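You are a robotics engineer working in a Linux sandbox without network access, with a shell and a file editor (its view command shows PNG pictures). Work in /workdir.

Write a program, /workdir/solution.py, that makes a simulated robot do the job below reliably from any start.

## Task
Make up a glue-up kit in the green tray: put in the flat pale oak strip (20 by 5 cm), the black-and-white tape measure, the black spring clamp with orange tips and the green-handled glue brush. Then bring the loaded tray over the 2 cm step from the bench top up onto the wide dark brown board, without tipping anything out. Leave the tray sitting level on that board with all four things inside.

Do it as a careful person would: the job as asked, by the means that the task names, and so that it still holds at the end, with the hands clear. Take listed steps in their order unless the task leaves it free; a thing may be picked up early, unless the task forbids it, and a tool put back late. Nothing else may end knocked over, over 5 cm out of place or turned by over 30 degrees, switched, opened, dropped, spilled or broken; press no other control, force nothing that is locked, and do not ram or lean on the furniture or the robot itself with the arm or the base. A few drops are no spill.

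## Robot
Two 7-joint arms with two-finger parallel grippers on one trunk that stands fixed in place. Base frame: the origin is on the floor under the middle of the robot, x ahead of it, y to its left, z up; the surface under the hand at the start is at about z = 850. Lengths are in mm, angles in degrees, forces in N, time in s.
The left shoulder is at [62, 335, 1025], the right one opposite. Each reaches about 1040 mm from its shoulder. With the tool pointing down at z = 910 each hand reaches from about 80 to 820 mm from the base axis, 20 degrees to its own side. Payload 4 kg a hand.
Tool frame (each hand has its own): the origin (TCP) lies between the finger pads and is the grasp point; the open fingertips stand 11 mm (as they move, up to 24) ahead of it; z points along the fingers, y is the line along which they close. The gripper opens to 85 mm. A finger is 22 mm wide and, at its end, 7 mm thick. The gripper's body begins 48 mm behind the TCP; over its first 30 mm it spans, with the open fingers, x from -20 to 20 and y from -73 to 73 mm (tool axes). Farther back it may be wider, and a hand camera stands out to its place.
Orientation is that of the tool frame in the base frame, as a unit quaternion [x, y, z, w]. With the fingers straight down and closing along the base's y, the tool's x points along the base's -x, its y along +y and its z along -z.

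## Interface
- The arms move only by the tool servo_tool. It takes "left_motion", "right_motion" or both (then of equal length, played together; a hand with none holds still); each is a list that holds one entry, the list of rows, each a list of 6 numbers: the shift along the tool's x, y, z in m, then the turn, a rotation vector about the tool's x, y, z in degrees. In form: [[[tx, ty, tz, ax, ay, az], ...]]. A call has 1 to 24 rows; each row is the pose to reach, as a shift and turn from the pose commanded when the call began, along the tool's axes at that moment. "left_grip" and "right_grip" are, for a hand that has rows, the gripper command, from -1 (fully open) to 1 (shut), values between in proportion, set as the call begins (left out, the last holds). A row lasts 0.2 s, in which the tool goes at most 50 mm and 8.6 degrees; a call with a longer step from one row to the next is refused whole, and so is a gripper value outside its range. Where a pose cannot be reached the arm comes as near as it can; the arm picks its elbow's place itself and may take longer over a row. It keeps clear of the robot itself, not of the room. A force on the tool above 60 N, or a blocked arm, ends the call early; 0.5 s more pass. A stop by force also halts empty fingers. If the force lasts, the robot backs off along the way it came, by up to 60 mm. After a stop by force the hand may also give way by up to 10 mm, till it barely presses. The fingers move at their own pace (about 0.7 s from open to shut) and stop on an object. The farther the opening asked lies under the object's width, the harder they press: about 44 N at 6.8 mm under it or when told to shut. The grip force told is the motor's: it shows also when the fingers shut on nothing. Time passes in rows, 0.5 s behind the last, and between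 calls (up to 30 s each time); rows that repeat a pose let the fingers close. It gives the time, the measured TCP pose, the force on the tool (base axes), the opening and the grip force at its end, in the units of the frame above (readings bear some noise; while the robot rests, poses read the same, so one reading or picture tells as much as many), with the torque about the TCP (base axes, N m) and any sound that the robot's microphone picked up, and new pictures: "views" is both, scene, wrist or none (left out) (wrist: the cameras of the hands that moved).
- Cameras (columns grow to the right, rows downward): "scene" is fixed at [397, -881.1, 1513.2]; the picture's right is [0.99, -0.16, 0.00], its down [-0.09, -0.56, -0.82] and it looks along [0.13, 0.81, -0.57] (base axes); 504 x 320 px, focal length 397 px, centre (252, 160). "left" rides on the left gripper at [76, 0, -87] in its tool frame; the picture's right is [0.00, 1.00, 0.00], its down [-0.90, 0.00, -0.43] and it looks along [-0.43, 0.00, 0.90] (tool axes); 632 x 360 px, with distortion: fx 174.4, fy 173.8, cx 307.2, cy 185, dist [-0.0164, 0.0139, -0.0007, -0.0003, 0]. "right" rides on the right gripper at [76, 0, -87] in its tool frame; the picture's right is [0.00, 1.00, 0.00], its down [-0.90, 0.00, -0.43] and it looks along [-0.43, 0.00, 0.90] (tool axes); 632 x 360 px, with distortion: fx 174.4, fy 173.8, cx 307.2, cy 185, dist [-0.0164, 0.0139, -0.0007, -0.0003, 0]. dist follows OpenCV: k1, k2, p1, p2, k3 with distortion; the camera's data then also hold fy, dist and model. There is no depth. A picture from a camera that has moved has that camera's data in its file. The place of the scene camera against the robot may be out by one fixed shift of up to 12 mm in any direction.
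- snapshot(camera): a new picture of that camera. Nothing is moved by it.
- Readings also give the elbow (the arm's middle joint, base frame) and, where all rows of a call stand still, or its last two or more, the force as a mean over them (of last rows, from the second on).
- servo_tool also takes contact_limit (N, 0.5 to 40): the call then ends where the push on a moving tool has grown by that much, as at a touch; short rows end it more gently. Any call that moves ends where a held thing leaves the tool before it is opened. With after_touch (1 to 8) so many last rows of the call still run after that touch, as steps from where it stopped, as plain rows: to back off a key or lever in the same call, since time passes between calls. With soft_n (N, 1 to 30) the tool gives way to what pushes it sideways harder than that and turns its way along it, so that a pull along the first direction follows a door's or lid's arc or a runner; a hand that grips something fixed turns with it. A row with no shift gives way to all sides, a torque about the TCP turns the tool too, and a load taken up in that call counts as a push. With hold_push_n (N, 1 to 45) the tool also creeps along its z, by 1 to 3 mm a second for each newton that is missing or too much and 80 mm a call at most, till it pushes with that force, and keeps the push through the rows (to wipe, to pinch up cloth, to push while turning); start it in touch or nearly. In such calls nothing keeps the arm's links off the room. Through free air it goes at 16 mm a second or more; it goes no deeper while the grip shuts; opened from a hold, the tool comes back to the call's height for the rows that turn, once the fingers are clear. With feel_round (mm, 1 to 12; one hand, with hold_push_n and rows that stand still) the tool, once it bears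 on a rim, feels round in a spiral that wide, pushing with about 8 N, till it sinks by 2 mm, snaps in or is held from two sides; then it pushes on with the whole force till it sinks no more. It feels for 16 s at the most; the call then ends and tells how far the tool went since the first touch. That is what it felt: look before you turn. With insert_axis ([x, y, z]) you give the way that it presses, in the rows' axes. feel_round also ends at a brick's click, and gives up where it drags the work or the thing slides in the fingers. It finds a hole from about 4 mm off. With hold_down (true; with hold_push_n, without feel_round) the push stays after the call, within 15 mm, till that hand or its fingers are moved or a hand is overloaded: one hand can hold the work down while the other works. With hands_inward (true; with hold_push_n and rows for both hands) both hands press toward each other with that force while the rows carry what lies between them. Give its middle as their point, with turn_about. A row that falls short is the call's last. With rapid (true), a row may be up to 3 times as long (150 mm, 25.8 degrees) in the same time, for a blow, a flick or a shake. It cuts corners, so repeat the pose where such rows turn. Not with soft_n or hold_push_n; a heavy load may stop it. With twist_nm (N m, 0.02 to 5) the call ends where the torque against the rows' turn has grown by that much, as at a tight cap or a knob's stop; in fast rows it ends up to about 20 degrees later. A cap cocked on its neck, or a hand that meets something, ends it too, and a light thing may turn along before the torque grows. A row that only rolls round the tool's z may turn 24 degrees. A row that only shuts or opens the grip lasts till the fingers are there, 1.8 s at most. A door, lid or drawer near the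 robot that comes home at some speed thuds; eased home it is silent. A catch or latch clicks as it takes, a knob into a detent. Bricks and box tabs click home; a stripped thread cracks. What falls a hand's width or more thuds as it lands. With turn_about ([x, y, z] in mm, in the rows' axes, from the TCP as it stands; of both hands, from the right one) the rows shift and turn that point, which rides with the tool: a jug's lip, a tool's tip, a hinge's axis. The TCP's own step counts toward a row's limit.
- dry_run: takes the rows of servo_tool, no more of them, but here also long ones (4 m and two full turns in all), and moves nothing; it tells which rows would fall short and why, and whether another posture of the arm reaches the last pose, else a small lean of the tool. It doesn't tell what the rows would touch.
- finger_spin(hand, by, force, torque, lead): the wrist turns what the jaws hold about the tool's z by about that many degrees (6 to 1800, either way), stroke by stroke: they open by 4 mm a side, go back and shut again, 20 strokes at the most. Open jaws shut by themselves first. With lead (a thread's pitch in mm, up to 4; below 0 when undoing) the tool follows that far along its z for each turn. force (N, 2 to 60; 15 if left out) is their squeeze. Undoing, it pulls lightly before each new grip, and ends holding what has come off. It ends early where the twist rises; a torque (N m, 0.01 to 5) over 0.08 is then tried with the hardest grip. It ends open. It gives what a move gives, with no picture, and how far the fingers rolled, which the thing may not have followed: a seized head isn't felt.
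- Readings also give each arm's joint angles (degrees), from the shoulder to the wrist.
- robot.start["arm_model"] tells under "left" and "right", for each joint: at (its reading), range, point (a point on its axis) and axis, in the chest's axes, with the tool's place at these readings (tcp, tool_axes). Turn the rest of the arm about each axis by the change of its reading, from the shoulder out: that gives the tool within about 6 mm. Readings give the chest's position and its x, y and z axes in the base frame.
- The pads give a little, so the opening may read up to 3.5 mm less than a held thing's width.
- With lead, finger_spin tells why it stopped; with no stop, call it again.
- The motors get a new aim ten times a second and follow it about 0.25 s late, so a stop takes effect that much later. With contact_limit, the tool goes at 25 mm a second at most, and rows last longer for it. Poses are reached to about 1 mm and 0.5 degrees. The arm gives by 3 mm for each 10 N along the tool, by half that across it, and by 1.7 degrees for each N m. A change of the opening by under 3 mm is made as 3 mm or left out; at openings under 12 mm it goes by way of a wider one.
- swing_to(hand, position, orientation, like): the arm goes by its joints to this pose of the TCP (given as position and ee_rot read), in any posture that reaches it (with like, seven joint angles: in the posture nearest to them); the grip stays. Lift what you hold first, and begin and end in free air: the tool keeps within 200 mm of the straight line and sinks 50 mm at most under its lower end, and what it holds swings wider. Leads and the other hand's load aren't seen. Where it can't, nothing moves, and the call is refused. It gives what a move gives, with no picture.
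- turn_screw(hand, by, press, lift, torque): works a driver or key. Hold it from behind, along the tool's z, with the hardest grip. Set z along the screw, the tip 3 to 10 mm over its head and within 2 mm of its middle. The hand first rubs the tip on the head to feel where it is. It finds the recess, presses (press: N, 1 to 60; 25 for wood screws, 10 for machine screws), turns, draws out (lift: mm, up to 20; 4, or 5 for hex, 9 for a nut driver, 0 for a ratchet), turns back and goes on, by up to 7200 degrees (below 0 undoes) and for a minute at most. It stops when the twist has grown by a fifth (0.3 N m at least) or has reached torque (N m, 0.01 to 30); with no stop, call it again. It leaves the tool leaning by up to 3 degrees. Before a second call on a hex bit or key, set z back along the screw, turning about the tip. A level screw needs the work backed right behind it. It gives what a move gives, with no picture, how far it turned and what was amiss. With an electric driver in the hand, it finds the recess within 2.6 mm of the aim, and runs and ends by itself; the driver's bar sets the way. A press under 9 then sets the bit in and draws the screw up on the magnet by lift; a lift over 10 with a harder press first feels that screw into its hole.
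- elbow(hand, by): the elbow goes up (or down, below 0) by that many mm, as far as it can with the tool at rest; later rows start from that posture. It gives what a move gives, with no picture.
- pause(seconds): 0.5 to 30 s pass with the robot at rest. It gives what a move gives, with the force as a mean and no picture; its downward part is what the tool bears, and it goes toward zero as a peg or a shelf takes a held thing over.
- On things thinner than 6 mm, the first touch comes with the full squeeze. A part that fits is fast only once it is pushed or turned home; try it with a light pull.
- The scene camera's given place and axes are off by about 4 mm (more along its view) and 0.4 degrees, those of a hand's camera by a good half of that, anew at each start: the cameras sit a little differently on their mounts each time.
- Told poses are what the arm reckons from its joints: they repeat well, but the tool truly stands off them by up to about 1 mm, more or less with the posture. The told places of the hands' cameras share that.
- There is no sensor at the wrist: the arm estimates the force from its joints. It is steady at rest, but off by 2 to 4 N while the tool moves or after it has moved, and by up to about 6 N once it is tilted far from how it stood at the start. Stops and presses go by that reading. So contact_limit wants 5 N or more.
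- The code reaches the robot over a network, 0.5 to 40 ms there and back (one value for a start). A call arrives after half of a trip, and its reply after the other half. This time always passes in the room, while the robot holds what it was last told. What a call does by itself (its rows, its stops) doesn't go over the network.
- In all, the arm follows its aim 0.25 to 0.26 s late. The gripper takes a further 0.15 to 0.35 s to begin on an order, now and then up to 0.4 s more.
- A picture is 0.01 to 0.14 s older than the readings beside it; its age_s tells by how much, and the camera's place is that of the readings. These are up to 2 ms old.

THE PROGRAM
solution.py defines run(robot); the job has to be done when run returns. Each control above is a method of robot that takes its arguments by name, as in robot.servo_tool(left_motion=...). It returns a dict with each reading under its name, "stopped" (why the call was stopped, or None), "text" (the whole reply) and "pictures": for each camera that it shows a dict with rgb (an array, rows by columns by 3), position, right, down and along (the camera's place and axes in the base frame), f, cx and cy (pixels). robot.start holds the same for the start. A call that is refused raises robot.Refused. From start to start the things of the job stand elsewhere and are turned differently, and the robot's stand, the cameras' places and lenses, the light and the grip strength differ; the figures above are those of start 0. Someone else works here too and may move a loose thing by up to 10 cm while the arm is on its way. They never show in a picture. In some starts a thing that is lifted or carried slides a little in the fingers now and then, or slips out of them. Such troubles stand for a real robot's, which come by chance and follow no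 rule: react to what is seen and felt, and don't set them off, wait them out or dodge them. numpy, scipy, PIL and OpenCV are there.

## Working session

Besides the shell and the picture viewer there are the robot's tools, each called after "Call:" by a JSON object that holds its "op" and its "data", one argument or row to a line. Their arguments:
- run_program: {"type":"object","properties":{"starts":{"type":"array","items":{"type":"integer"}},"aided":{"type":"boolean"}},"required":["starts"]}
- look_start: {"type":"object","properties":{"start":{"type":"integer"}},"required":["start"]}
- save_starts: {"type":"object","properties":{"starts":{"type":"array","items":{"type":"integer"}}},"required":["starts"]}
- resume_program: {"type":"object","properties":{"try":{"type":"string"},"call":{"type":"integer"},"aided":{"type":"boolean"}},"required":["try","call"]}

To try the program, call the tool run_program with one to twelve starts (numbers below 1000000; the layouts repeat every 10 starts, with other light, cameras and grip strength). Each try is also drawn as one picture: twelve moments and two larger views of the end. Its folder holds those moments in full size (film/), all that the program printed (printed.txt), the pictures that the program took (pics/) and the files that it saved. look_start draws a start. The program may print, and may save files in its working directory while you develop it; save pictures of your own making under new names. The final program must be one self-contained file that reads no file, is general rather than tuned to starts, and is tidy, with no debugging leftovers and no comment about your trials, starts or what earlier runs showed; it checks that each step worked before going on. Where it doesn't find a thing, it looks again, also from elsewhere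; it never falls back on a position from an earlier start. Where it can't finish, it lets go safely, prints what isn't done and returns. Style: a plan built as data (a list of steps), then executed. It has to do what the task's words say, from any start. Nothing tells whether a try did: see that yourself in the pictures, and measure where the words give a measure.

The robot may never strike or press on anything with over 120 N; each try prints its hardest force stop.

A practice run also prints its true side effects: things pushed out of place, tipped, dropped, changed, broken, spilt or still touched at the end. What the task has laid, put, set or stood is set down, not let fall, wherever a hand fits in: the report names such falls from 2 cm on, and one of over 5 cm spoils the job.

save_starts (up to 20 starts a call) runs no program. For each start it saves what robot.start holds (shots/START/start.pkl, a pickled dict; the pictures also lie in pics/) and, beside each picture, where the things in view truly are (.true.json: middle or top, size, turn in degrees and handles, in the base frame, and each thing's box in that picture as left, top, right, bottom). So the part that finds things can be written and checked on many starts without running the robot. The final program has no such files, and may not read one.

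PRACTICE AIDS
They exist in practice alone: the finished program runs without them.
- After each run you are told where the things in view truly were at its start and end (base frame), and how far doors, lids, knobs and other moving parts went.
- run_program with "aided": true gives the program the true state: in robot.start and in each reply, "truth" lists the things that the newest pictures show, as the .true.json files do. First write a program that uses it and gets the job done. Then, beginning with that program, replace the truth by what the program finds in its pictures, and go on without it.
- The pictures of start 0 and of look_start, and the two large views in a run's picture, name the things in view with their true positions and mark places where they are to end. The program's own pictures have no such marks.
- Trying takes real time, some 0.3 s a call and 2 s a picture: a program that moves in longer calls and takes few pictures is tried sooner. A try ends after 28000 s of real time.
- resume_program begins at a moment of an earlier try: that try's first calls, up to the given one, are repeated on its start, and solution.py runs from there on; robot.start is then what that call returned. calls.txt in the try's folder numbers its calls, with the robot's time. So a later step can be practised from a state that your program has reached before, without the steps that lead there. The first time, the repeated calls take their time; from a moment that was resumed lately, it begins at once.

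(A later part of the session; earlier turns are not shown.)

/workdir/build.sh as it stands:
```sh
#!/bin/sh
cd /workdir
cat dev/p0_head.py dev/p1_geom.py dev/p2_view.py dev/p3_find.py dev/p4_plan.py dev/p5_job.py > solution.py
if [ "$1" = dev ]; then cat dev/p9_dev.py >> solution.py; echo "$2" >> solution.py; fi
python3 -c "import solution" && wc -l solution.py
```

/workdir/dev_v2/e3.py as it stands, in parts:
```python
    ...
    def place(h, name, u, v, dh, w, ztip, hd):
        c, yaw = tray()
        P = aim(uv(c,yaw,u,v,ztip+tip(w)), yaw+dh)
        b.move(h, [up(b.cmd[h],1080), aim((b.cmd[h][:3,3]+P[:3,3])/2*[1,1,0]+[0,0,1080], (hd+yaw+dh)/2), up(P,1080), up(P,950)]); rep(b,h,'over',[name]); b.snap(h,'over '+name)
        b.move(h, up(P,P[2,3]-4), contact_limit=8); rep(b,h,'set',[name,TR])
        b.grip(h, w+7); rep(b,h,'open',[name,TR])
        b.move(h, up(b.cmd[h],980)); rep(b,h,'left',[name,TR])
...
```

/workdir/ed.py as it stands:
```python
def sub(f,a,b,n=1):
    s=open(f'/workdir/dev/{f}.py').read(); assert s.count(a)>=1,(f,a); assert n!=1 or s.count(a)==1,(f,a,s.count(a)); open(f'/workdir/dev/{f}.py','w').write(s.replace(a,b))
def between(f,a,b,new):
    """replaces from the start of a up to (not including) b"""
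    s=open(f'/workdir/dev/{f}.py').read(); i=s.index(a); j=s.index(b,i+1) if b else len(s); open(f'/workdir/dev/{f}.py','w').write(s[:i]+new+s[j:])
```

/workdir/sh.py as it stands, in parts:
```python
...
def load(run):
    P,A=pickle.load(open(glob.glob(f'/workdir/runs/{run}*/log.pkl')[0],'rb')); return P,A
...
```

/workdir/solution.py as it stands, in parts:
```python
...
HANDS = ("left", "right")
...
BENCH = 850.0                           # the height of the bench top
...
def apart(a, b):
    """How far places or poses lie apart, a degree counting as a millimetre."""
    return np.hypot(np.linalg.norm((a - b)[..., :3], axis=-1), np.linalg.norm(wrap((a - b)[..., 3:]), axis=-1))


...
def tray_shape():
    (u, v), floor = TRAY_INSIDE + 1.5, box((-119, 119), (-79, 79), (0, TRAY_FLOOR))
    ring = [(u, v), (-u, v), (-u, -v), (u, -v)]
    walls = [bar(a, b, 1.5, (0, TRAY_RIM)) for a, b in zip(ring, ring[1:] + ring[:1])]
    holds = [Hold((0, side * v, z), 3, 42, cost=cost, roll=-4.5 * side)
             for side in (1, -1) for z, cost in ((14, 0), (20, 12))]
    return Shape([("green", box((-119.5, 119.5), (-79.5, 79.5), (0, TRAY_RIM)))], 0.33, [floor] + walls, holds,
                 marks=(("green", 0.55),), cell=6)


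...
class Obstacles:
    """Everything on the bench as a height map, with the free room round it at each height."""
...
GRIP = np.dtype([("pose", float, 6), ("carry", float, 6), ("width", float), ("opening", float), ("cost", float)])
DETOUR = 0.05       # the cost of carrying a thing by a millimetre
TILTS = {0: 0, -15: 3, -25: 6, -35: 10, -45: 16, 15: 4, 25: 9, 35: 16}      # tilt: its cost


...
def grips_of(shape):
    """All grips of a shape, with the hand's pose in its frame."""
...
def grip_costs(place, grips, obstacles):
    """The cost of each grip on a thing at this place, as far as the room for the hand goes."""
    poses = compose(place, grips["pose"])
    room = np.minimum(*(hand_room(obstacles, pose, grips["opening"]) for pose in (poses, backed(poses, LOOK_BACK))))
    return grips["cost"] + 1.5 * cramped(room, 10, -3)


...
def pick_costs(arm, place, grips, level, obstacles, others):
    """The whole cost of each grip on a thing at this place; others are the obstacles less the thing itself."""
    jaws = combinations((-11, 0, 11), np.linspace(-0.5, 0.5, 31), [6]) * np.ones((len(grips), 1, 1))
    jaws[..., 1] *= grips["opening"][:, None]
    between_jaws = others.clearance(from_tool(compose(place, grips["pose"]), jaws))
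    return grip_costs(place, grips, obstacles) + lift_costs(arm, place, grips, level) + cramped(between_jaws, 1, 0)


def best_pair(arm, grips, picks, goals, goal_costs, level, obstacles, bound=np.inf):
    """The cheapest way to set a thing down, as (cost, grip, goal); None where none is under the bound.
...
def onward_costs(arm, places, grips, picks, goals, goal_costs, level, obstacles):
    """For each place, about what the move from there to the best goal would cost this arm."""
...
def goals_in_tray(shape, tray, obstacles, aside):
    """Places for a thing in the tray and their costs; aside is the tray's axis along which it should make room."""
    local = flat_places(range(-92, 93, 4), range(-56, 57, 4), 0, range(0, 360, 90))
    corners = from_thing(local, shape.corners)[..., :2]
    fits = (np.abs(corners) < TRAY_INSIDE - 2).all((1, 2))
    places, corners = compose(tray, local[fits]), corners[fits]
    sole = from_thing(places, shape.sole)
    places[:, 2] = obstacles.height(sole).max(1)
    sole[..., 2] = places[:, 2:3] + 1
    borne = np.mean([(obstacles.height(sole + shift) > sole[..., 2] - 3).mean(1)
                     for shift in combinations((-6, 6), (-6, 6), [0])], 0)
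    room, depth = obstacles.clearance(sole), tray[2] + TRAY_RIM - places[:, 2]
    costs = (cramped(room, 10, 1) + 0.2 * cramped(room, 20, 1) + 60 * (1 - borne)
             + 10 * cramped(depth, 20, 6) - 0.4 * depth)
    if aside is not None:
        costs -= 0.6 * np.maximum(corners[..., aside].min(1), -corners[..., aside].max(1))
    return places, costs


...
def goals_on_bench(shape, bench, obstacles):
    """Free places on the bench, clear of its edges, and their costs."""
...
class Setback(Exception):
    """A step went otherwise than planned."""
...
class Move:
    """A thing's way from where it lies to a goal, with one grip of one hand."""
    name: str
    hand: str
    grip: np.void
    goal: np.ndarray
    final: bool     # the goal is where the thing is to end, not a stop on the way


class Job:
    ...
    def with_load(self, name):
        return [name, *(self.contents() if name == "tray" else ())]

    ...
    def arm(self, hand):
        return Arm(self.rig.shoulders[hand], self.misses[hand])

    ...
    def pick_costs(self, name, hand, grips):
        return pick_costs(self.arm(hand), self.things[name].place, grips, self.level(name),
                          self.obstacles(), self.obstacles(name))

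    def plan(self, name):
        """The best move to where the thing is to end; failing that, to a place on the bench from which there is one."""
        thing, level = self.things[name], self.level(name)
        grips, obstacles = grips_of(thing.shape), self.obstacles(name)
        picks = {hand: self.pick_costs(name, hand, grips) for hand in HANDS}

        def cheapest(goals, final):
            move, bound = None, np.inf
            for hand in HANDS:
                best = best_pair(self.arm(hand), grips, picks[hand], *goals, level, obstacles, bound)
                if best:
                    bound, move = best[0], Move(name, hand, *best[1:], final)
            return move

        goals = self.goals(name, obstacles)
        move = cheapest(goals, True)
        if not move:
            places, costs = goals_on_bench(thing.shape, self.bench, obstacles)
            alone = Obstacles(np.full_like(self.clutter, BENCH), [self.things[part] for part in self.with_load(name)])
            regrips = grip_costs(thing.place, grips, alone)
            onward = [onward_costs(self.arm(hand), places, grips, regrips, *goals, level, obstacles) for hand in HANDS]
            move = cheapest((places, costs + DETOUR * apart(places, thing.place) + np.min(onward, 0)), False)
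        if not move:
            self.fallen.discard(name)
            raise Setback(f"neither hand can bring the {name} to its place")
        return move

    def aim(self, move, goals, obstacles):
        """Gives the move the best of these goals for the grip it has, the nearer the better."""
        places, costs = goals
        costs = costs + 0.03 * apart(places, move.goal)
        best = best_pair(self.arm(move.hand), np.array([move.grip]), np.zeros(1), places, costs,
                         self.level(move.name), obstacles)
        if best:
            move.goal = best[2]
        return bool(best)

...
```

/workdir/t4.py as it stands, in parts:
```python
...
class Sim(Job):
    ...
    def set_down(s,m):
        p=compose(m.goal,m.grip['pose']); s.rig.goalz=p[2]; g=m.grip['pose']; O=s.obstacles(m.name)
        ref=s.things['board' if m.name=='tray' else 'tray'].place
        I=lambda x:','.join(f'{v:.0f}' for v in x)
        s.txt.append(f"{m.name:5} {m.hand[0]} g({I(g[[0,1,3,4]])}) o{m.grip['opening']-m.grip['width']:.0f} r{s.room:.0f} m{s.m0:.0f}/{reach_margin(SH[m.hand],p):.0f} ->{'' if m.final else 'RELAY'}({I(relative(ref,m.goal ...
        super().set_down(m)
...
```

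```bash
cd /workdir && cp -r dev dev_v3 && python3 - <<'E'
from ed import *
sub('p3_find',"((14, 0), (20, 12))]","((14, 0), (20, 12), (25, 60))]")
sub('p4_plan',"""DETOUR = 0.05       # the cost of carrying a thing by a millimetre
""","""DETOUR = 0.05       # the cost of carrying a thing by a millimetre
UNSTEADY = 300      # the cost of a place that bears too little of a thing
""")
sub('p4_plan',"""+ 60 * (1 - borne)
             + 10 *""","""+ 60 * (1 - borne) + UNSTEADY * (borne < 0.75)
             + 10 *""")
sub('p5_job',"""    hand: str
    grip: np.void
""","""    hand: str
    cost: float
    grip: np.void
""")
between('p5_job','    def plan(self, name):','    def aim(','''    def plan(self, name):
        """The best move to where the thing is to end; failing that, to a place on the bench from which there is one.
        A fallen thing also goes by way of the bench rather than to an unsteady place."""
        thing, level = self.things[name], self.level(name)
        grips, obstacles = grips_of(thing.shape), self.obstacles(name)
        picks = {hand: self.pick_costs(name, hand, grips) for hand in HANDS}

        def cheapest(goals, final, move=None):
            for hand in HANDS:
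                bound = move.cost if move else np.inf
                best = best_pair(self.arm(hand), grips, picks[hand], *goals, level, obstacles, bound)
                if best:
                    move = Move(name, hand, *best, final)
            return move

        goals = self.goals(name, obstacles)
        move = cheapest(goals, True)
        if not move or name in self.fallen and move.cost > UNSTEADY / 2:
            places, costs = goals_on_bench(thing.shape, self.bench, obstacles)
            alone = Obstacles(np.full_like(self.clutter, BENCH), [self.things[part] for part in self.with_load(name)])
            regrips = grip_costs(thing.place, grips, alone)
            onward = [onward_costs(self.arm(hand), places, grips, regrips, *goals, level, obstacles) for hand in HANDS]
            move = cheapest((places, costs + DETOUR * apart(places, thing.place) + np.min(onward, 0)), False, move)
        if not move:
            self.fallen.discard(name)
            raise Setback(f"neither hand can bring the {name} to its place")
        return move

''')
E
cat vdev.py | head -20; ./build.sh; awk 'length>120' solution.py; python3 - <<'E'
import pickle
s=pickle.load(open('/workdir/v/store.pkl','rb')); print(len(s), list(s)[:30] if isinstance(s,dict) else '')
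E
```

```text
from data import *
import os,time
for f in ('p0_head','p1_geom','p2_view','p3_find','p4_plan','p5_job'):
    if os.path.exists(f'/workdir/dev/{f}.py'): exec(open(f'/workdir/dev/{f}.py').read())
SH={'left':np.array([60.,330,1025]),'right':np.array([60.,-330,1025])}
def mk(V):
    vs=[View(p,robot_bulk(st,SH)) for tag,c,p,st in V]; A=bench_area(vs)
    for v in vs: v.confine(A); v.area=A
    return vs
def false(v):
    im=np.zeros(v.tone.shape,np.float32)
    for k,c in dict(green=(0,255,0),brown=(160,0,160),orange=(0,0,255),grey=(160,100,60),white=(95,155,195),pencil=(0,128,128),oak=(0,110,110)).items():
        im+=v.colour(k)[...,None]*np.float32(c)
    im=im*(0.35+0.65*v.clear[...,None])+ (1-v.clear[...,None])*np.float32([0,0,50])
    return np.clip(im,0,255).astype(np.uint8)
NAMES={'tray':'green order tray','board':'short walnut board','cup':'pencil cup','strip':'oak offcut','tape':'tape measure','clamp':'spring clamp','brush':'glue brush'}
def true_place(n,t):
    p=flat(*t['centre'][:2],t['foot_top_z'][0],t['yaw'])
    if n=='clamp': p=compose(p,flat(0,-21.5,0)); p[2]=t['centre'][2]-12
    return p
1534 solution.py
10 [0, 1, 2, 3, 4, 5, 6, 7, 8, 9]
```

```bash
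cd /workdir && sed -i 's|s.txt.append(f"{m.name:5} {m.hand\[0\]} g(|s.txt.append(f"{m.name:5} {m.hand[0]} c{m.cost:.0f} g(|' t4.py && (timeout 560 python3 t4.py 0 1 2 3 4 > a.txt & timeout 560 python3 t4.py 5 6 7 8 9 > b.txt; wait); cat a.txt b.txt | sed -E 's/\[room[^]]*\]//g' | cut -c1-130
```

```text
0 16s
   strip l c-6 g(0,0,180,0) o12 r6 m49/47 ->(0,-12,4,-0) r8/16 
   tape  r c-51 g(4,0,0,-15) o22 r10 m40/20 ->(-76,28,4,90) r8/16 pushed strip 
   clamp l c-12 g(19,0,180,0) o22 r10 m27/47 ->(28,24,4,-0) r6/6 
   brush l c-10 g(-5,0,0,0) o22 r10 m33/40 ->(4,-44,22,-0) r10/16 
   tray  r c29 g(4,78,180,-25) o12 r6 m17/41 ->(0,0,22,-0) r198/100 
1 11s
   strip l c6 g(-3,0,180,-15) o12 r4 m26/39 ->(4,12,4,180) r6/12 
   tape  r c-51 g(4,0,0,-15) o22 r10 m49/30 ->(76,-24,4,90) r8/16 pushed strip 
   clamp r c-11 g(19,0,180,0) o22 r12 m38/49 ->(-24,-24,4,180) r6/6 
   brush l c-7 g(-9,0,180,-15) o22 r10 m29/48 ->(-0,44,22,180) r8/16 
   tray  r c44 g(-1,-78,0,-35) o12 r4 m27/16 ->(0,0,22,164) r198/120 
2 13s
   strip r c3 g(-3,0,180,-15) o12 r4 m49/28 ->(0,12,4,180) r6/15 
   tape  r c-54 g(0,0,0,0) o22 r10 m35/38 ->(-76,-24,4,90) r8/16 pushed strip 
   clamp r c-13 g(19,0,180,0) o22 r12 m17/21 ->(32,-24,4,-0) r6/7 
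   brush r c-10 g(-5,0,0,0) o22 r10 m39/50 ->(-0,44,22,-0) r8/17 
   tray  r c62 g(22,-78,0,-45) o12 r4 m24/13 ->(0,10,22,156) r180/26 
3 11s
   strip l c-6 g(3,0,0,-15) o22 r10 m45/42 ->(4,12,4,-0) r6/12 
   tape  l c-30 g(0,4,90,-25) o18 r8 m38/43 ->(-92,-16,4,-90) r10/8 pushed strip 
   clamp r c-9 g(19,0,180,0) o22 r13 m46/45 ->(8,-24,4,-0) r4/7 
   brush l c-10 g(-5,0,180,0) o22 r10 m30/32 ->(4,44,22,180) r8/16 
   tray  r c41 g(12,-78,0,-45) o12 r4 m31/19 ->(0,0,22,164) r196/44 
4 12s
   strip l c-7 g(3,0,0,-15) o22 r10 m42/14 ->(-0,12,4,-0) r8/16 
   tape  l c-54 g(0,0,0,0) o22 r10 m35/28 ->(76,-24,4,90) r8/15 pushed strip 
   clamp r c-11 g(19,0,0,0) o22 r11 m33/29 ->(-32,-24,4,180) r6/6 
   brush r c-10 g(-5,0,0,0) o22 r10 m32/30 ->(-4,44,22,-0) r8/16 
   tray  r c26 g(-20,-78,180,-35) o12 r4 m23/19 ->(0,0,22,0) r198/194 
5 9s
   strip l c-9 g(0,0,0,0) o22 r10 m44/38 ->(0,12,4,0) r6/16 
   tape  r c-54 g(0,0,0,0) o22 r9 m18/36 ->(-76,-24,4,90) r8/16 pushed strip 
   clamp l c-10 g(19,0,180,0) o22 r11 m28/45 ->(32,-24,4,180) r4/8 
   brush l c-10 g(-5,0,0,0) o22 r10 m28/24 ->(-4,44,22,0) r8/16 
   tray  r c14 g(4,-78,0,-15) o22 r4 m43/19 ->(0,0,22,180) r198/190 
6 9s
   strip l c-1 g(-8,0,180,0) o12 r6 m45/34 ->(-0,12,4,-0) r7/16 
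   tape  r c-52 g(0,0,0,0) o22 r7 m42/42 ->(76,-24,4,90) r8/15 pushed strip 
   clamp r c-9 g(19,0,180,0) o22 r12 m9/34 ->(-28,-24,4,-0) r6/6 
   brush l c-10 g(-5,0,0,0) o22 r10 m28/37 ->(-0,44,22,-0) r8/17 
   tray  r c19 g(-9,-78,180,-35) o12 r4 m32/33 ->(0,0,22,-0) r198/120 
7 11s
   strip l c-6 g(3,0,0,-15) o22 r10 m47/50 ->(-0,-12,4,-0) r6/16 
   tape  r c-54 g(0,0,0,0) o22 r10 m39/36 ->(76,24,4,90) r8/16 pushed strip 
   clamp r c-10 g(19,0,180,0) o22 r8 m48/32 ->(-24,24,4,180) r6/6 
   brush l c-6 g(-1,0,0,-15) o22 r10 m13/40 ->(4,-44,22,-0) r8/15 
   tray  r c36 g(-1,78,0,-35) o12 r4 m21/12 ->(0,0,22,8) r198/128 
8 15s
   strip l c2 g(0,0,180,0) o12 r4 m49/17 ->(0,12,4,-0) r6/16 
   tape  r c-54 g(0,0,0,0) o22 r10 m17/35 ->(-80,-32,4,90) r6/12 pushed strip 
   clamp l c-14 g(19,0,0,0) o22 r11 m28/21 ->(32,-24,4,180) r6/8 
   brush l c-10 g(-5,0,180,0) o22 r10 m36/35 ->(-4,44,22,180) r8/16 
   tray  r c32 g(7,-78,0,-25) o12 r6 m28/6 ->(0,0,22,164) r198/106 
9 13s
   strip l c0 g(-8,0,180,0) o12 r6 m50/38 ->(-0,-12,4,180) r7/15 
   tape  r c-54 g(0,0,0,0) o22 r10 m40/31 ->(-76,24,4,90) r8/15 pushed strip 
   clamp l c-11 g(19,0,0,0) o22 r13 m26/44 ->(28,24,4,180) r6/6 
   brush l c4 g(-5,0,0,0) o22 r10 m25/29 ->(-8,-36,22,-0) r16/10 
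   tray  r c10 g(-4,78,180,-15) o12 r6 m11/50 ->(0,0,22,0) r198/138 
```

```bash
cd /workdir && ./build.sh dev "INJECT.update(clamp=(1,.8,1))"
```

```text
1621 solution.py
```

Call:
{"op": "run_program", "data": {
  "starts": [231,242,244,246,247,248],
  "aided": true
}}

```text
start 231: the program ran to its end; ended at 437 s after 169 calls; force stops 0; side effects: none; picture: runs/033_start231/film.png
truly, at the start (base frame, mm): oak offcut middle [630.0, 277.0, 859.0], turned 5.0 degrees; green order tray middle [577.0, -211.0, 875.0], turned 95.0 degrees; glue brush middle [428.0, 377.0, 856.0], turned -62.0 degrees; spring clamp middle [309.0, 39.0, 862.0], turned -171.0 degrees; tape measure middle [711.0, -17.0, 883.0], turned 33.0 degrees; short walnut board middle [862.0, -70.0, 861.0], turned -85.0 degrees; pencil middle [460.0, 138.0, 928.0], turned 120.0 degrees; pencil middle [446.0, 115.0, 928.0], turned 180.0 degrees; pencil middle [488.0, 138.0, 928.0], turned 60.0 degrees; pencil middle [460.0, 92.0, 928.0], turned -120.0 degrees; pencil middle [502.0, 115.0, 928.0], turned 0.0 degrees; pencil middle [488.0, 92.0, 928.0], turned -60.0 degrees; pencil cup middle [474.0, 115.0, 893.0], turned 0.0 degrees; g clamp middle [650.0, 176.0, 863.0], turned 25.0 degrees
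truly, at the end (base frame, mm): oak offcut middle [520.0, -211.0, 863.0], turned -85.0 degrees; green order tray middle [573.0, -211.0, 875.0], turned 95.0 degrees; glue brush middle [428.0, 377.0, 856.0], turned -62.0 degrees; spring clamp middle [545.0, -169.0, 883.0], turned -35.0 degrees; tape measure middle [591.0, -133.0, 887.0], turned 5.0 degrees; short walnut board middle [862.0, -70.0, 861.0], turned -85.0 degrees
Setback while trying to put the spring clamp in the tray: injected drop
Setback while trying to put the spring clamp in the tray: neither hand can bring the clamp to its place
Setback while trying to put the spring clamp in the tray: neither hand can bring the clamp to its place
Setback while trying to put the spring clamp in the tray: neither hand can bring the clamp to its place
Setback while trying to put the spring clamp in the tray: neither hand can bring the clamp to its place
Setback while trying to put the spring clamp in the tray: neither hand can bring the clamp to its place
Setback while trying to put the spring clamp in the tray: neither hand can bring the clamp to its place
Not done: put the spring clamp in the tray
Not done: put the glue brush in the tray
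Not done: bring the tray up onto the board
Not done: take the hands clear and look at the result

start 242: the program ran to its end; ended at 314 s after 155 calls; force stops 0; side effects: none; picture: runs/033_start242/film.png
truly, at the start (base frame, mm): oak offcut middle [630.0, 96.0, 859.0], turned 5.0 degrees; green order tray middle [616.0, -343.0, 875.0], turned 149.0 degrees; glue brush middle [406.0, 217.0, 856.0], turned 132.0 degrees; spring clamp middle [360.0, -12.0, 862.0], turned -100.0 degrees; tape measure middle [682.0, -138.0, 883.0], turned -158.0 degrees; short walnut board middle [950.0, -155.0, 861.0], turned 89.0 degrees; pencil middle [460.0, -89.0, 928.0], turned -120.0 degrees; pencil middle [488.0, -89.0, 928.0], turned -60.0 degrees; pencil middle [460.0, -43.0, 928.0], turned 120.0 degrees; pencil middle [446.0, -66.0, 928.0], turned 180.0 degrees; pencil middle [488.0, -43.0, 928.0], turned 60.0 degrees; pencil middle [502.0, -66.0, 928.0], turned 0.0 degrees; pencil cup middle [474.0, -66.0, 893.0], turned 0.0 degrees; g clamp middle [650.0, -5.0, 863.0], turned 25.0 degrees
truly, at the end (base frame, mm): oak offcut middle [896.0, -127.0, 885.0], turned 65.0 degrees; green order tray middle [940.0, -155.0, 897.0], turned -114.0 degrees; glue brush middle [897.0, -123.0, 900.0], turned -114.0 degrees; spring clamp middle [930.0, -153.0, 894.0], turned 62.0 degrees; tape measure middle [930.0, -236.0, 909.0], turned 155.0 degrees; short walnut board middle [950.0, -155.0, 861.0], turned 89.0 degrees
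Setback while trying to put the spring clamp in the tray: injected drop
Setback while trying to put the spring clamp in the tray: neither hand can bring the clamp to its place
Done: the tray stands on the board with all four things in it.

start 244: the program ran to its end; ended at 525 s after 236 calls; force stops 0; side effects: none; picture: runs/033_start244/film.png
truly, at the start (base frame, mm): oak offcut middle [572.0, 360.0, 859.0], turned -105.0 degrees; green order tray middle [361.0, -323.0, 875.0], turned 103.0 degrees; glue brush middle [345.0, 199.0, 856.0], turned -179.0 degrees; spring clamp middle [318.0, -47.0, 862.0], turned 164.0 degrees; tape measure middle [532.0, -117.0, 883.0], turned 88.0 degrees; short walnut board middle [843.0, -365.0, 861.0], turned -179.0 degrees; pencil middle [463.0, 12.0, 928.0], turned 120.0 degrees; pencil middle [449.0, -11.0, 928.0], turned 180.0 degrees; pencil middle [491.0, 12.0, 928.0], turned 60.0 degrees; pencil middle [463.0, -34.0, 928.0], turned -120.0 degrees; pencil middle [505.0, -11.0, 928.0], turned 0.0 degrees; pencil middle [491.0, -34.0, 928.0], turned -60.0 degrees; pencil cup middle [477.0, -11.0, 893.0], turned 0.0 degrees; g clamp middle [653.0, 50.0, 863.0], turned 25.0 degrees
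truly, at the end (base frame, mm): oak offcut middle [312.0, -332.0, 863.0], turned -78.0 degrees; green order tray middle [363.0, -321.0, 875.0], turned 102.0 degrees; glue brush middle [345.0, 199.0, 856.0], turned -179.0 degrees; spring clamp middle [406.0, -285.0, 866.0], turned -70.0 degrees; tape measure middle [400.0, -390.0, 887.0], turned -167.0 degrees; short walnut board middle [843.0, -365.0, 861.0], turned -179.0 degrees
Setback while trying to put the spring clamp in the tray: stopped in row 9 (right hand): the held thing left the tool; the commanded pose is now the measured one
Setback while trying to put the spring clamp in the tray: injected drop
Setback while trying to put the spring clamp in the tray: stopped in row 8 (right hand): the held thing left the tool; the commanded pose is now the measured one
Setback while trying to put the spring clamp in the tray: a finger met something on the way to the clamp
Setback while trying to put the spring clamp in the tray: a finger met something on the way to the clamp
Setback while trying to put the spring clamp in the tray: a finger met something on the way to the clamp
Setback while trying to put the spring clamp in the tray: a finger met something on the way to the clamp
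Not done: put the spring clamp in the tray
Not done: put the glue brush in the tray
Not done: bring the tray up onto the board
Not done: take the hands clear and look at the result

start 246: the program ran to its end; ended at 349 s after 175 calls; force stops 0; side effects: none; picture: runs/033_start246/film.png
truly, at the start (base frame, mm): oak offcut middle [680.0, 272.0, 859.0], turned 5.0 degrees; green order tray middle [435.0, -234.0, 875.0], turned -117.0 degrees; glue brush middle [382.0, 269.0, 856.0], turned 43.0 degrees; spring clamp middle [265.0, 106.0, 864.0], turned -63.0 degrees; tape measure middle [582.0, -3.0, 883.0], turned 4.0 degrees; short walnut board middle [908.0, -163.0, 861.0], turned 11.0 degrees; pencil middle [510.0, 88.0, 928.0], turned -120.0 degrees; pencil middle [538.0, 88.0, 928.0], turned -60.0 degrees; pencil middle [496.0, 111.0, 928.0], turned 180.0 degrees; pencil middle [552.0, 111.0, 928.0], turned 0.0 degrees; pencil middle [510.0, 134.0, 928.0], turned 120.0 degrees; pencil middle [538.0, 134.0, 928.0], turned 60.0 degrees; pencil cup middle [524.0, 111.0, 893.0], turned 0.0 degrees
truly, at the end (base frame, mm): oak offcut middle [903.0, -108.0, 885.0], turned 10.0 degrees; green order tray middle [913.0, -158.0, 897.0], turned -170.0 degrees; glue brush middle [903.0, -116.0, 900.0], turned 10.0 degrees; spring clamp middle [890.0, -208.0, 888.0], turned -169.0 degrees; tape measure middle [993.0, -170.0, 909.0], turned -80.0 degrees; short walnut board middle [908.0, -163.0, 861.0], turned 11.0 degrees
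Setback while trying to put the spring clamp in the tray: injected drop
Done: the tray stands on the board with all four things in it.

start 247: the program ran to its end; ended at 803 s after 408 calls; force stops 0; side effects: none; picture: runs/033_start247/film.png
truly, at the start (base frame, mm): oak offcut middle [630.0, 316.0, 859.0], turned 102.0 degrees; green order tray middle [450.0, -274.0, 875.0], turned 97.0 degrees; glue brush middle [417.0, 321.0, 856.0], turned 148.0 degrees; spring clamp middle [379.0, 107.0, 862.0], turned 33.0 degrees; tape measure middle [654.0, -110.0, 883.0], turned -7.0 degrees; short walnut board middle [888.0, -234.0, 861.0], turned 112.0 degrees; pencil middle [510.0, 73.0, 928.0], turned 120.0 degrees; pencil middle [496.0, 50.0, 928.0], turned 180.0 degrees; pencil middle [538.0, 73.0, 928.0], turned 60.0 degrees; pencil middle [510.0, 27.0, 928.0], turned -120.0 degrees; pencil middle [552.0, 50.0, 928.0], turned 0.0 degrees; pencil middle [538.0, 27.0, 928.0], turned -60.0 degrees; pencil cup middle [524.0, 50.0, 893.0], turned 0.0 degrees; g clamp middle [700.0, 111.0, 863.0], turned 25.0 degrees
truly, at the end (base frame, mm): oak offcut middle [707.0, -224.0, 863.0], turned -60.0 degrees; green order tray middle [664.0, -251.0, 875.0], turned -60.0 degrees; glue brush middle [696.0, -224.0, 878.0], turned -60.0 degrees; spring clamp middle [638.0, -301.0, 866.0], turned 119.0 degrees; tape measure middle [606.0, -196.0, 887.0], turned -151.0 degrees; short walnut board middle [888.0, -234.0, 861.0], turned 112.0 degrees
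Setback while trying to put the spring clamp in the tray: injected drop
Setback while trying to bring the tray up onto the board: the board is not to be seen
Setback while trying to bring the tray up onto the board: the board is not to be seen
Setback while trying to bring the tray up onto the board: the board is not to be seen
Setback while trying to bring the tray up onto the board: the board is not to be seen
Setback while trying to bring the tray up onto the board: the board is not to be seen
Setback while trying to bring the tray up onto the board: the board is not to be seen
Setback while trying to bring the tray up onto the board: the board is not to be seen
Not done: bring the tray up onto the board
Not done: take the hands clear and look at the result

start 248: the program ran to its end; ended at 393 s after 167 calls; force stops 0; side effects: none; picture: runs/033_start248/film.png
truly, at the start (base frame, mm): oak offcut middle [630.0, 192.0, 859.0], turned 5.0 degrees; green order tray middle [372.0, -146.0, 875.0], turned 92.0 degrees; glue brush middle [494.0, 267.0, 856.0], turned 5.0 degrees; spring clamp middle [347.0, 159.0, 862.0], turned 129.0 degrees; tape measure middle [605.0, -66.0, 883.0], turned 56.0 degrees; short walnut board middle [870.0, -109.0, 861.0], turned 88.0 degrees; pencil middle [460.0, 53.0, 928.0], turned 120.0 degrees; pencil middle [488.0, 53.0, 928.0], turned 60.0 degrees; pencil middle [460.0, 7.0, 928.0], turned -120.0 degrees; pencil middle [446.0, 30.0, 928.0], turned 180.0 degrees; pencil middle [488.0, 7.0, 928.0], turned -60.0 degrees; pencil middle [502.0, 30.0, 928.0], turned 0.0 degrees; pencil cup middle [474.0, 30.0, 893.0], turned 0.0 degrees; g clamp middle [650.0, 91.0, 863.0], turned 25.0 degrees
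truly, at the end (base frame, mm): oak offcut middle [430.0, -146.0, 863.0], turned 92.0 degrees; green order tray middle [378.0, -146.0, 875.0], turned 92.0 degrees; glue brush middle [494.0, 267.0, 856.0], turned 5.0 degrees; spring clamp middle [295.0, -98.0, 914.0], turned -73.0 degrees; tape measure middle [360.0, -65.0, 887.0], turned -179.0 degrees; short walnut board middle [870.0, -109.0, 861.0], turned 88.0 degrees
Setback while trying to put the spring clamp in the tray: injected drop
Setback while trying to put the spring clamp in the tray: neither hand can bring the clamp to its place
Setback while trying to put the spring clamp in the tray: neither hand can bring the clamp to its place
Setback while trying to put the spring clamp in the tray: neither hand can bring the clamp to its place
Setback while trying to put the spring clamp in the tray: neither hand can bring the clamp to its place
Setback while trying to put the spring clamp in the tray: neither hand can bring the clamp to its place
Setback while trying to put the spring clamp in the tray: neither hand can bring the clamp to its place
Not done: put the spring clamp in the tray
Not done: put the glue brush in the tray
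Not done: bring the tray up onto the board
Not done: take the hands clear and look at the result
```

```bash
cd /workdir && awk '/^GRASP tray/{p=1} p' runs/033_start247/dev.txt | grep -E "^[A-Z]|locate (board|tray)|inhand" | sed -E 's/ F .* inhand/ inhand/' | cut -c1-150 | head -50; grep "locate board" runs/033_start247/dev.txt | head -5
```

```text
GRASP tray right grip -9.4,-78,40,180,-35 open 15 goal 889,-233,872,-60 
    locate tray ok 0 at 444,-272,850,97 q0.69 s1.0 moved 0 err 3.0,0.6,0.0,-0.5
  #158 t311.7 servo r 525,-271,943,-85,-35,-5.0 m37 gap 3.2 inhand -2.3,-2.3,-6.2,-0.4 tilt 3 
CARRY tray right grip -9.4,-78,40,180,-35 open 15 goal 889,-233,872,-60 
  #159 t316.1 servo r 625,-270,941,-140,-34,-5.2 m30 gap 3.2 inhand -1.7,-2.6,-6.4,-0.2 tilt 3 
  #160 t320.3 servo r 720,-267,942,168,-35,-5.7 m9 gap 3.2 inhand -1.3,-3.0,-5.5,0.3 tilt 4 
  #161 t324.2 servo r 814,-267,942,117,-35,-5.4 m28 gap 3.2 inhand -0.3,-2.0,-5.3,-0.1 tilt 4 
  #162 t325.1 servo r 814,-265,943,117,-35,-5.7 m29 gap 3.2 inhand -1.3,-2.6,-5.7,-0.2 tilt 4 
    locate board MISSED 0 at 889,-233,850,112 q0.63 s2.1 moved 0 err 0.3,-1.3,0.0,0.2
SETBACK in carry the board is not to be seen
RECOVER
  #165 t327.4 servo r 816,-265,942,117,-35,-5.8 m28 gap 3.2 inhand -1.3,-2.2,-6.6,-0.0 tilt 4 
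  #166 t328.2 servo r 815,-264,943,117,-35,-5.9 m28 gap 3.2 inhand -1.5,-2.4,-6.6,-0.0 tilt 4 
CARRY tray right grip -9.4,-78,40,180,-35 open 15 goal 663,-247,850,300 RELAY
  #167 t332.9 servo r 589,-278,941,117,-35,-5.4 m42 gap 3.2 inhand -0.7,-2.3,-5.7,0.1 tilt 4 
SET_DOWN tray right grip -9.4,-78,40,180,-35 open 15 goal 663,-247,850,300 RELAY
  #168 t333.6 servo r 589,-279,942,117,-35,-5.4 m42 gap 3.2 inhand -1.3,-2.4,-6.2,0.1 tilt 4 
  #169 t337.2 servo r 591,-278,890,119,-35,-0.7 m41 gap 3.2 inhand -1.0,0.0,-0.5,0.2 tilt 0 
  #170 t339.5 servo r 591,-279,890,120,-35,0.0 m41 gap 10.8 inhand -1.6,1.2,0.7,-0.1 tilt 0 
    locate tray ok 0 at 665,-246,850,300 q0.68 s2.5 moved 2 err 0.8,1.2,0.0,0.2
    locate board ok 0 at 888,-233,850,112 q0.66 s2.1 moved 1 err 0.6,-0.6,0.0,0.2
    locate tray ok 0 at 665,-246,850,300 q0.66 s3.5 moved 0 err 0.8,1.2,0.0,0.2
APPROACH tray
    locate tray ok 0 at 663,-247,850,300 q0.67 s1.6 moved 3 err 0.7,-1.7,0.0,-0.1
GRASP tray right grip -9.4,-78,40,180,-35 open 15 goal 888,-233,872,-60 
    locate tray ok 0 at 663,-247,850,300 q0.70 s1.3 moved 0 err 0.7,-1.7,0.0,-0.3
  #198 t396.8 servo r 588,-280,942,117,-35,-5.2 m42 gap 3.2 inhand -0.1,-1.7,-6.3,0.2 tilt 3 
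CARRY tray right grip -9.4,-78,40,180,-35 open 15 goal 888,-233,872,-60 
  #199 t401.3 servo r 814,-265,944,117,-35,-5.9 m29 gap 3.2 inhand -0.0,-2.2,-6.7,-0.2 tilt 4 
  #200 t402.0 servo r 814,-265,941,117,-35,-5.3 m29 gap 3.2 inhand -0.4,-2.4,-6.6,-0.2 tilt 3 
    locate board MISSED 0 at 888,-233,850,112 q0.66 s2.1 moved 0 err 0.6,-0.6,0.0,0.2
SETBACK in carry the board is not to be seen
RECOVER
  #203 t403.7 servo r 814,-265,941,117,-35,-5.4 m29 gap 3.2 inhand 0.1,-1.9,-6.2,-0.2 tilt 3 
  #204 t404.5 servo r 814,-265,941,117,-35,-5.4 m29 gap 3.2 inhand 0.0,-1.8,-6.2,-0.2 tilt 3 
CARRY tray right grip -9.4,-78,40,180,-35 open 15 goal 663,-247,850,300 RELAY
  #205 t408.6 servo r 589,-280,943,117,-35,-5.4 m42 gap 3.2 inhand 0.2,-2.3,-6.5,-0.2 tilt 3 
SET_DOWN tray right grip -9.4,-78,40,180,-35 open 15 goal 663,-247,850,300 RELAY
  #206 t409.5 servo r 589,-278,942,117,-35,-5.5 m42 gap 3.2 inhand 0.2,-1.7,-6.5,-0.2 tilt 3 
  #207 t413.1 servo r 592,-278,891,119,-35,-0.7 m41 gap 3.2 inhand 0.6,-0.1,-1.2,0.4 tilt 0 
  #208 t415.1 servo r 591,-278,890,120,-35,-0.1 m42 gap 10.8 inhand 0.3,1.2,0.3,0.3 tilt 0 
    locate tray ok 0 at 666,-247,850,300 q0.69 s2.5 moved 3 err 0.4,1.5,0.0,-0.3
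    locate board ok 0 at 888,-233,850,112 q0.66 s2.2 moved 0 err 0.6,-0.6,0.0,0.2
    locate tray ok 0 at 666,-247,850,300 q0.67 s3.5 moved 0 err 0.4,1.5,0.0,-0.3
APPROACH tray
    locate tray ok 0 at 663,-248,850,299 q0.68 s1.6 moved 3 err 0.2,-2.0,0.0,-0.5
GRASP tray right grip -9.4,-78,40,180,-35 open 15 goal 888,-233,872,-60 
    locate tray ok 0 at 664,-248,850,299 q0.71 s1.3 moved 1 err 0.2,-1.0,0.0,-0.8
  #235 t469.6 servo r 589,-280,943,116,-35,-5.4 m42 gap 3.2 inhand -0.3,-1.8,-7.8,-0.6 tilt 4 
CARRY tray right grip -9.4,-78,40,180,-35 open 15 goal 888,-233,872,-60 
    locate board ok 0 at 889,-233,850,112 q0.65 s2.1 err 0.3,-1.3,0.0,0.3
    locate board ok 0 at 889,-233,850,112 q0.63 s2.1 moved 0 err 0.3,-1.3,0.0,0.2
    locate board MISSED 0 at 889,-233,850,112 q0.63 s2.1 moved 0 err 0.3,-1.3,0.0,0.2
    locate board ok 0 at 888,-233,850,112 q0.66 s2.1 moved 1 err 0.6,-0.6,0.0,0.2
    locate board MISSED 0 at 888,-233,850,112 q0.66 s2.1 moved 0 err 0.6,-0.6,0.0,0.2
```

View /workdir/runs/033_start247/film.png

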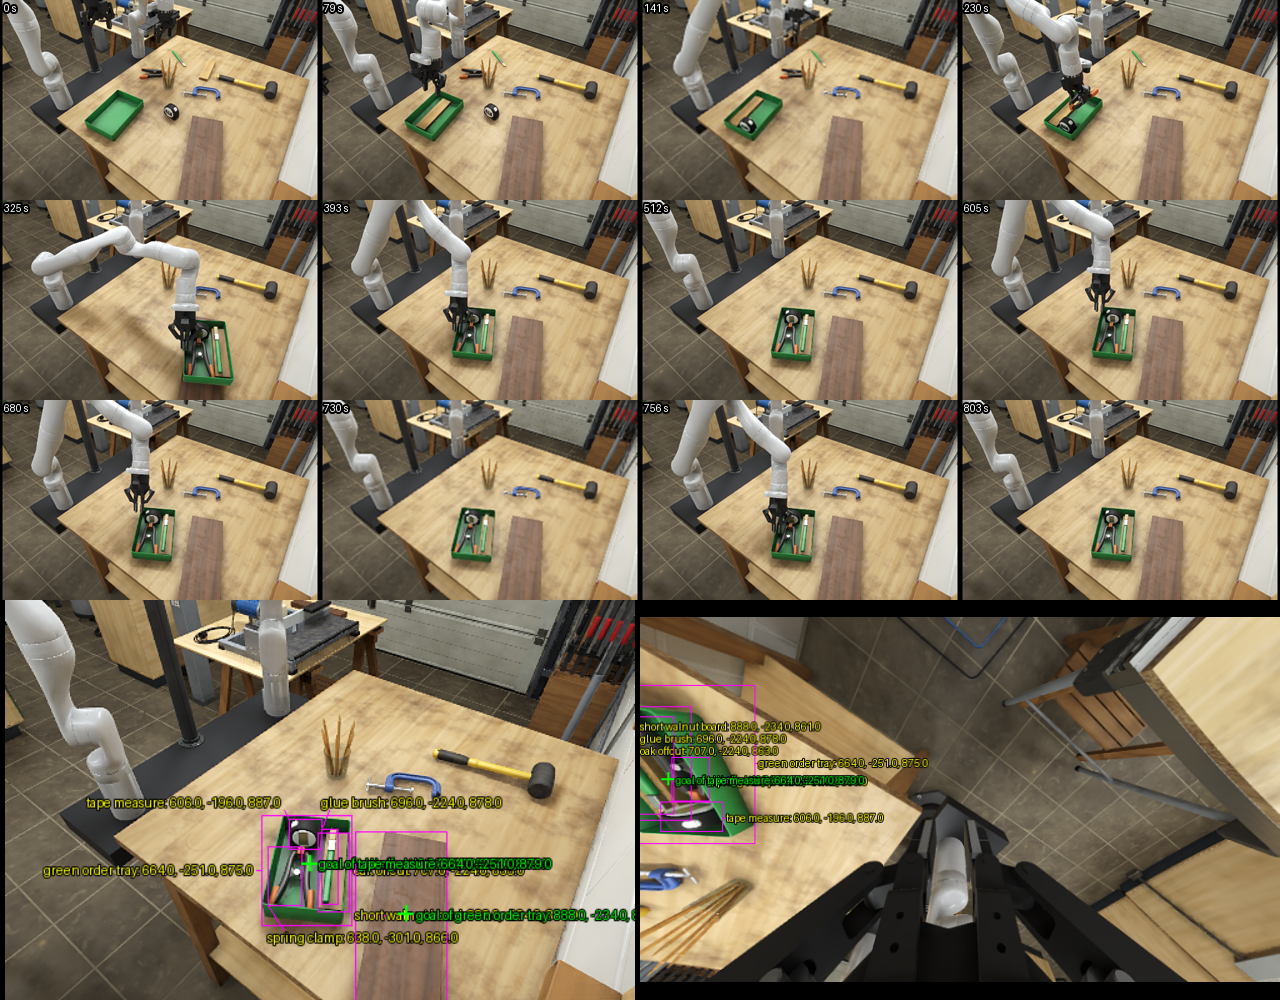

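```bash
cd /workdir && grep -n -B3 "locate board MISSED" runs/033_start247/dev.txt | head -4 | cut -c1-100; cat t16.py | head -40; grep -h "locate board" runs/026*/dev.txt runs/033*/dev.txt runs/029*/dev.txt runs/025*/dev.txt runs/023*/dev.txt | awk '{for(i=1;i<=NF;i++) if($i ~ /^s[0-9]/) print $i}' | sort | uniq -c | head -12
```

```text
239-  #162 t325.1 servo r 814,-265,943,117,-35,-5.7 m29 gap 3.2 F 0.7,-2.3,-4.8 J 34,75,-38,75,-62  
240-  #163 snap right pic52
241-  #164 snap scene pic53
242:    locate board MISSED 0 at 889,-233,850,112 q0.63 s2.1 moved 0 err 0.3,-1.3,0.0,0.2
from vdev import *
import json
store=pickle.load(open('v/store.pkl','rb'))
def hp(f):
    j=json.load(open(f)); C=np.array([j['right'],j['down'],j['along']]).T
    M=np.array([[0,1,0],[-.9,0,-.43],[-.43,0,.9]]).T; M/=np.linalg.norm(M,axis=0)
    R=C@M.T; p=np.array(j['position'])-R@[76,0,-87]
    return pose_from(p,R*[-1,1,-1])
for n in (142,146,154,161): 
    po=hp(f'runs/024_start205/pics/{n}_right.json'); print(n,po.round(),reach_margin(SH['right'],po).round())
r=ready_pose(SH['right'],po); print(r.round(),reach_margin(SH['right'],r))
print(reach_margin(SH['right'],np.linspace(po,r,12)).round())
A,H,T=store[5]; print(A)
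      1 s0.3
      5 s0.4
      7 s0.5
     12 s0.6
     11 s0.7
      7 s0.8
      5 s0.9
      2 s1.0
      1 s1.1
      1 s1.6
      8 s1.8
     10 s1.9
```

```bash
cd /workdir && awk '/^APPROACH clamp/{p=1} p' runs/033_start244/dev.txt | grep -E "^[A-Z]|locate (clamp)|STOP|SOUND" | sed -E 's/ J [^ ]*//' | cut -c1-190 | head -70
```

```text
APPROACH clamp
    locate clamp ok 0 at 323,-24,850,165 q0.28 s2.0 moved 2 err 1.7,-1.5,1.0,1.1
GRASP clamp right grip 19,0.0,26,0.0,0.0 open 79 goal 375,-291,854,-77 
    locate clamp ok 0 at 320,-25,850,165 q0.19 s1.5 moved 3 err 4.1,-0.3,1.0,1.5
  #81 t164.0 servo r 305,-19,976,165,-0.1,-0.2 m51 gap 30.8 F 0.4,0.8,0.3  STOP  the held thing left the tool; the commanded pose is now the measured one  inhand 36,2.3,-102,-0.2 tilt 2 
SETBACK in grasp stopped in row 9 (right hand): the held thing left the tool; the commanded pose is now the measured one
RECOVER
    locate clamp ok 0 at 291,-15,850,164 q0.33 s2.3 moved 33 err -2.3,-1.7,1.0,-0.8
APPROACH clamp
    locate clamp ok 0 at 288,-15,850,165 q0.39 s1.9 moved 4 err 1.3,-1.2,1.0,0.1
GRASP clamp right grip 19,0.0,26,180,0.0 open 79 goal 377,-291,854,-77 
    locate clamp ok 0 at 289,-15,850,164 q0.35 s1.4 moved 1 err 0.2,-1.0,1.0,-0.8
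CARRY clamp right grip 19,0.0,26,180,0.0 open 79 goal 377,-291,854,-77 
INJECT clamp 0.96 369,-279,953,-66,0.1,0.2
SETBACK in carry injected drop
RECOVER
    locate clamp ok 0 at 376,-282,854,290 q0.41 s2.6 moved 8 err 1.1,-0.7,0.5,-1.1
APPROACH clamp
    locate clamp ok 0 at 375,-283,854,292 q0.40 s2.0 moved 1 err 1.7,-1.4,0.5,1.3
GRASP clamp right grip 19,0.0,26,0.0,0.0 open 69 goal 377,-295,854,103 
    locate clamp ok 0 at 376,-282,854,292 q0.21 s1.4 moved 1 err 0.7,-1.3,0.5,1.3
  #137 t285.0 servo r 382,-300,964,-68,0.1,0.3 m45 gap 14.8 F 1.5,0.9,1.5  STOP  the held thing left the tool; the commanded pose is now the measured one  inhand 13,1.4,-85,-0.2 tilt 2 
SETBACK in grasp stopped in row 8 (right hand): the held thing left the tool; the commanded pose is now the measured one
RECOVER
    locate clamp ok 0 at 382,-295,854,291 q0.42 s2.6 moved 14 err 0.8,-0.2,0.5,-1.5
APPROACH clamp
    locate clamp ok 0 at 381,-295,854,292 q0.31 s1.9 moved 1 err 0.3,-1.4,0.5,-0.3
GRASP clamp right grip 19,0.0,26,180,0.0 open 79 goal 378,-291,854,-77 
  #159 t338.6 servo r 389,-312,910,112,-0.4,-0.8 m34 gap 80.0 F -0.5,-0.1,4.3 limit STOP  the force on the tool chang   
SETBACK in grasp a finger met something on the way to the clamp
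RECOVER
    locate clamp ok 0 at 380,-295,854,-69 q0.41 s2.7 moved 2 err -0.1,-0.7,0.5,-1.1
APPROACH clamp
    locate clamp ok 0 at 381,-294,854,-69 q0.38 s2.0 moved 1 err -0.7,0.1,0.5,-1.1
GRASP clamp right grip 19,0.0,26,0.0,0.0 open 69 goal 375,-287,854,103 
  #180 t389.7 servo r 388,-312,910,-69,0.4,0.6 m34 gap 69.2 F -0.5,-1.1,2.6 limit STOP  the force on the tool chang   
SETBACK in grasp a finger met something on the way to the clamp
RECOVER
    locate clamp ok 0 at 383,-295,854,-69 q0.41 s2.6 moved 1 err 1.2,-0.5,0.5,-0.5
APPROACH clamp
    locate clamp ok 0 at 383,-294,854,-69 q0.38 s2.0 moved 1 err -0.0,-0.1,0.5,-0.5
GRASP clamp right grip 19,0.0,26,0.0,0.0 open 69 goal 377,-286,854,103 
  #201 t447.2 servo r 390,-311,910,-69,0.2,0.4 m35 gap 69.2 F -0.3,0.4,2.9 limit STOP  the force on the tool chang   
SETBACK in grasp a finger met something on the way to the clamp
RECOVER
    locate clamp ok 0 at 385,-295,854,-70 q0.41 s2.7 moved 1 err 1.0,-0.1,0.5,-0.9
APPROACH clamp
    locate clamp ok 0 at 383,-294,854,-69 q0.29 s1.9 moved 2 err -0.4,-1.5,0.5,-0.2
GRASP clamp right grip 25,0.0,26,180,0.0 open 69 goal 380,-290,854,102 
  #222 t503.1 servo r 392,-317,910,111,-0.1,-0.1 m35 gap 69.2 F 1.5,-0.1,2.9 limit STOP  the force on the tool chang   
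SETBACK in grasp a finger met something on the way to the clamp
RECOVER
    locate clamp ok 0 at 386,-293,854,-70 q0.42 s2.7 moved 1 err 1.0,-0.2,0.5,-0.1
```

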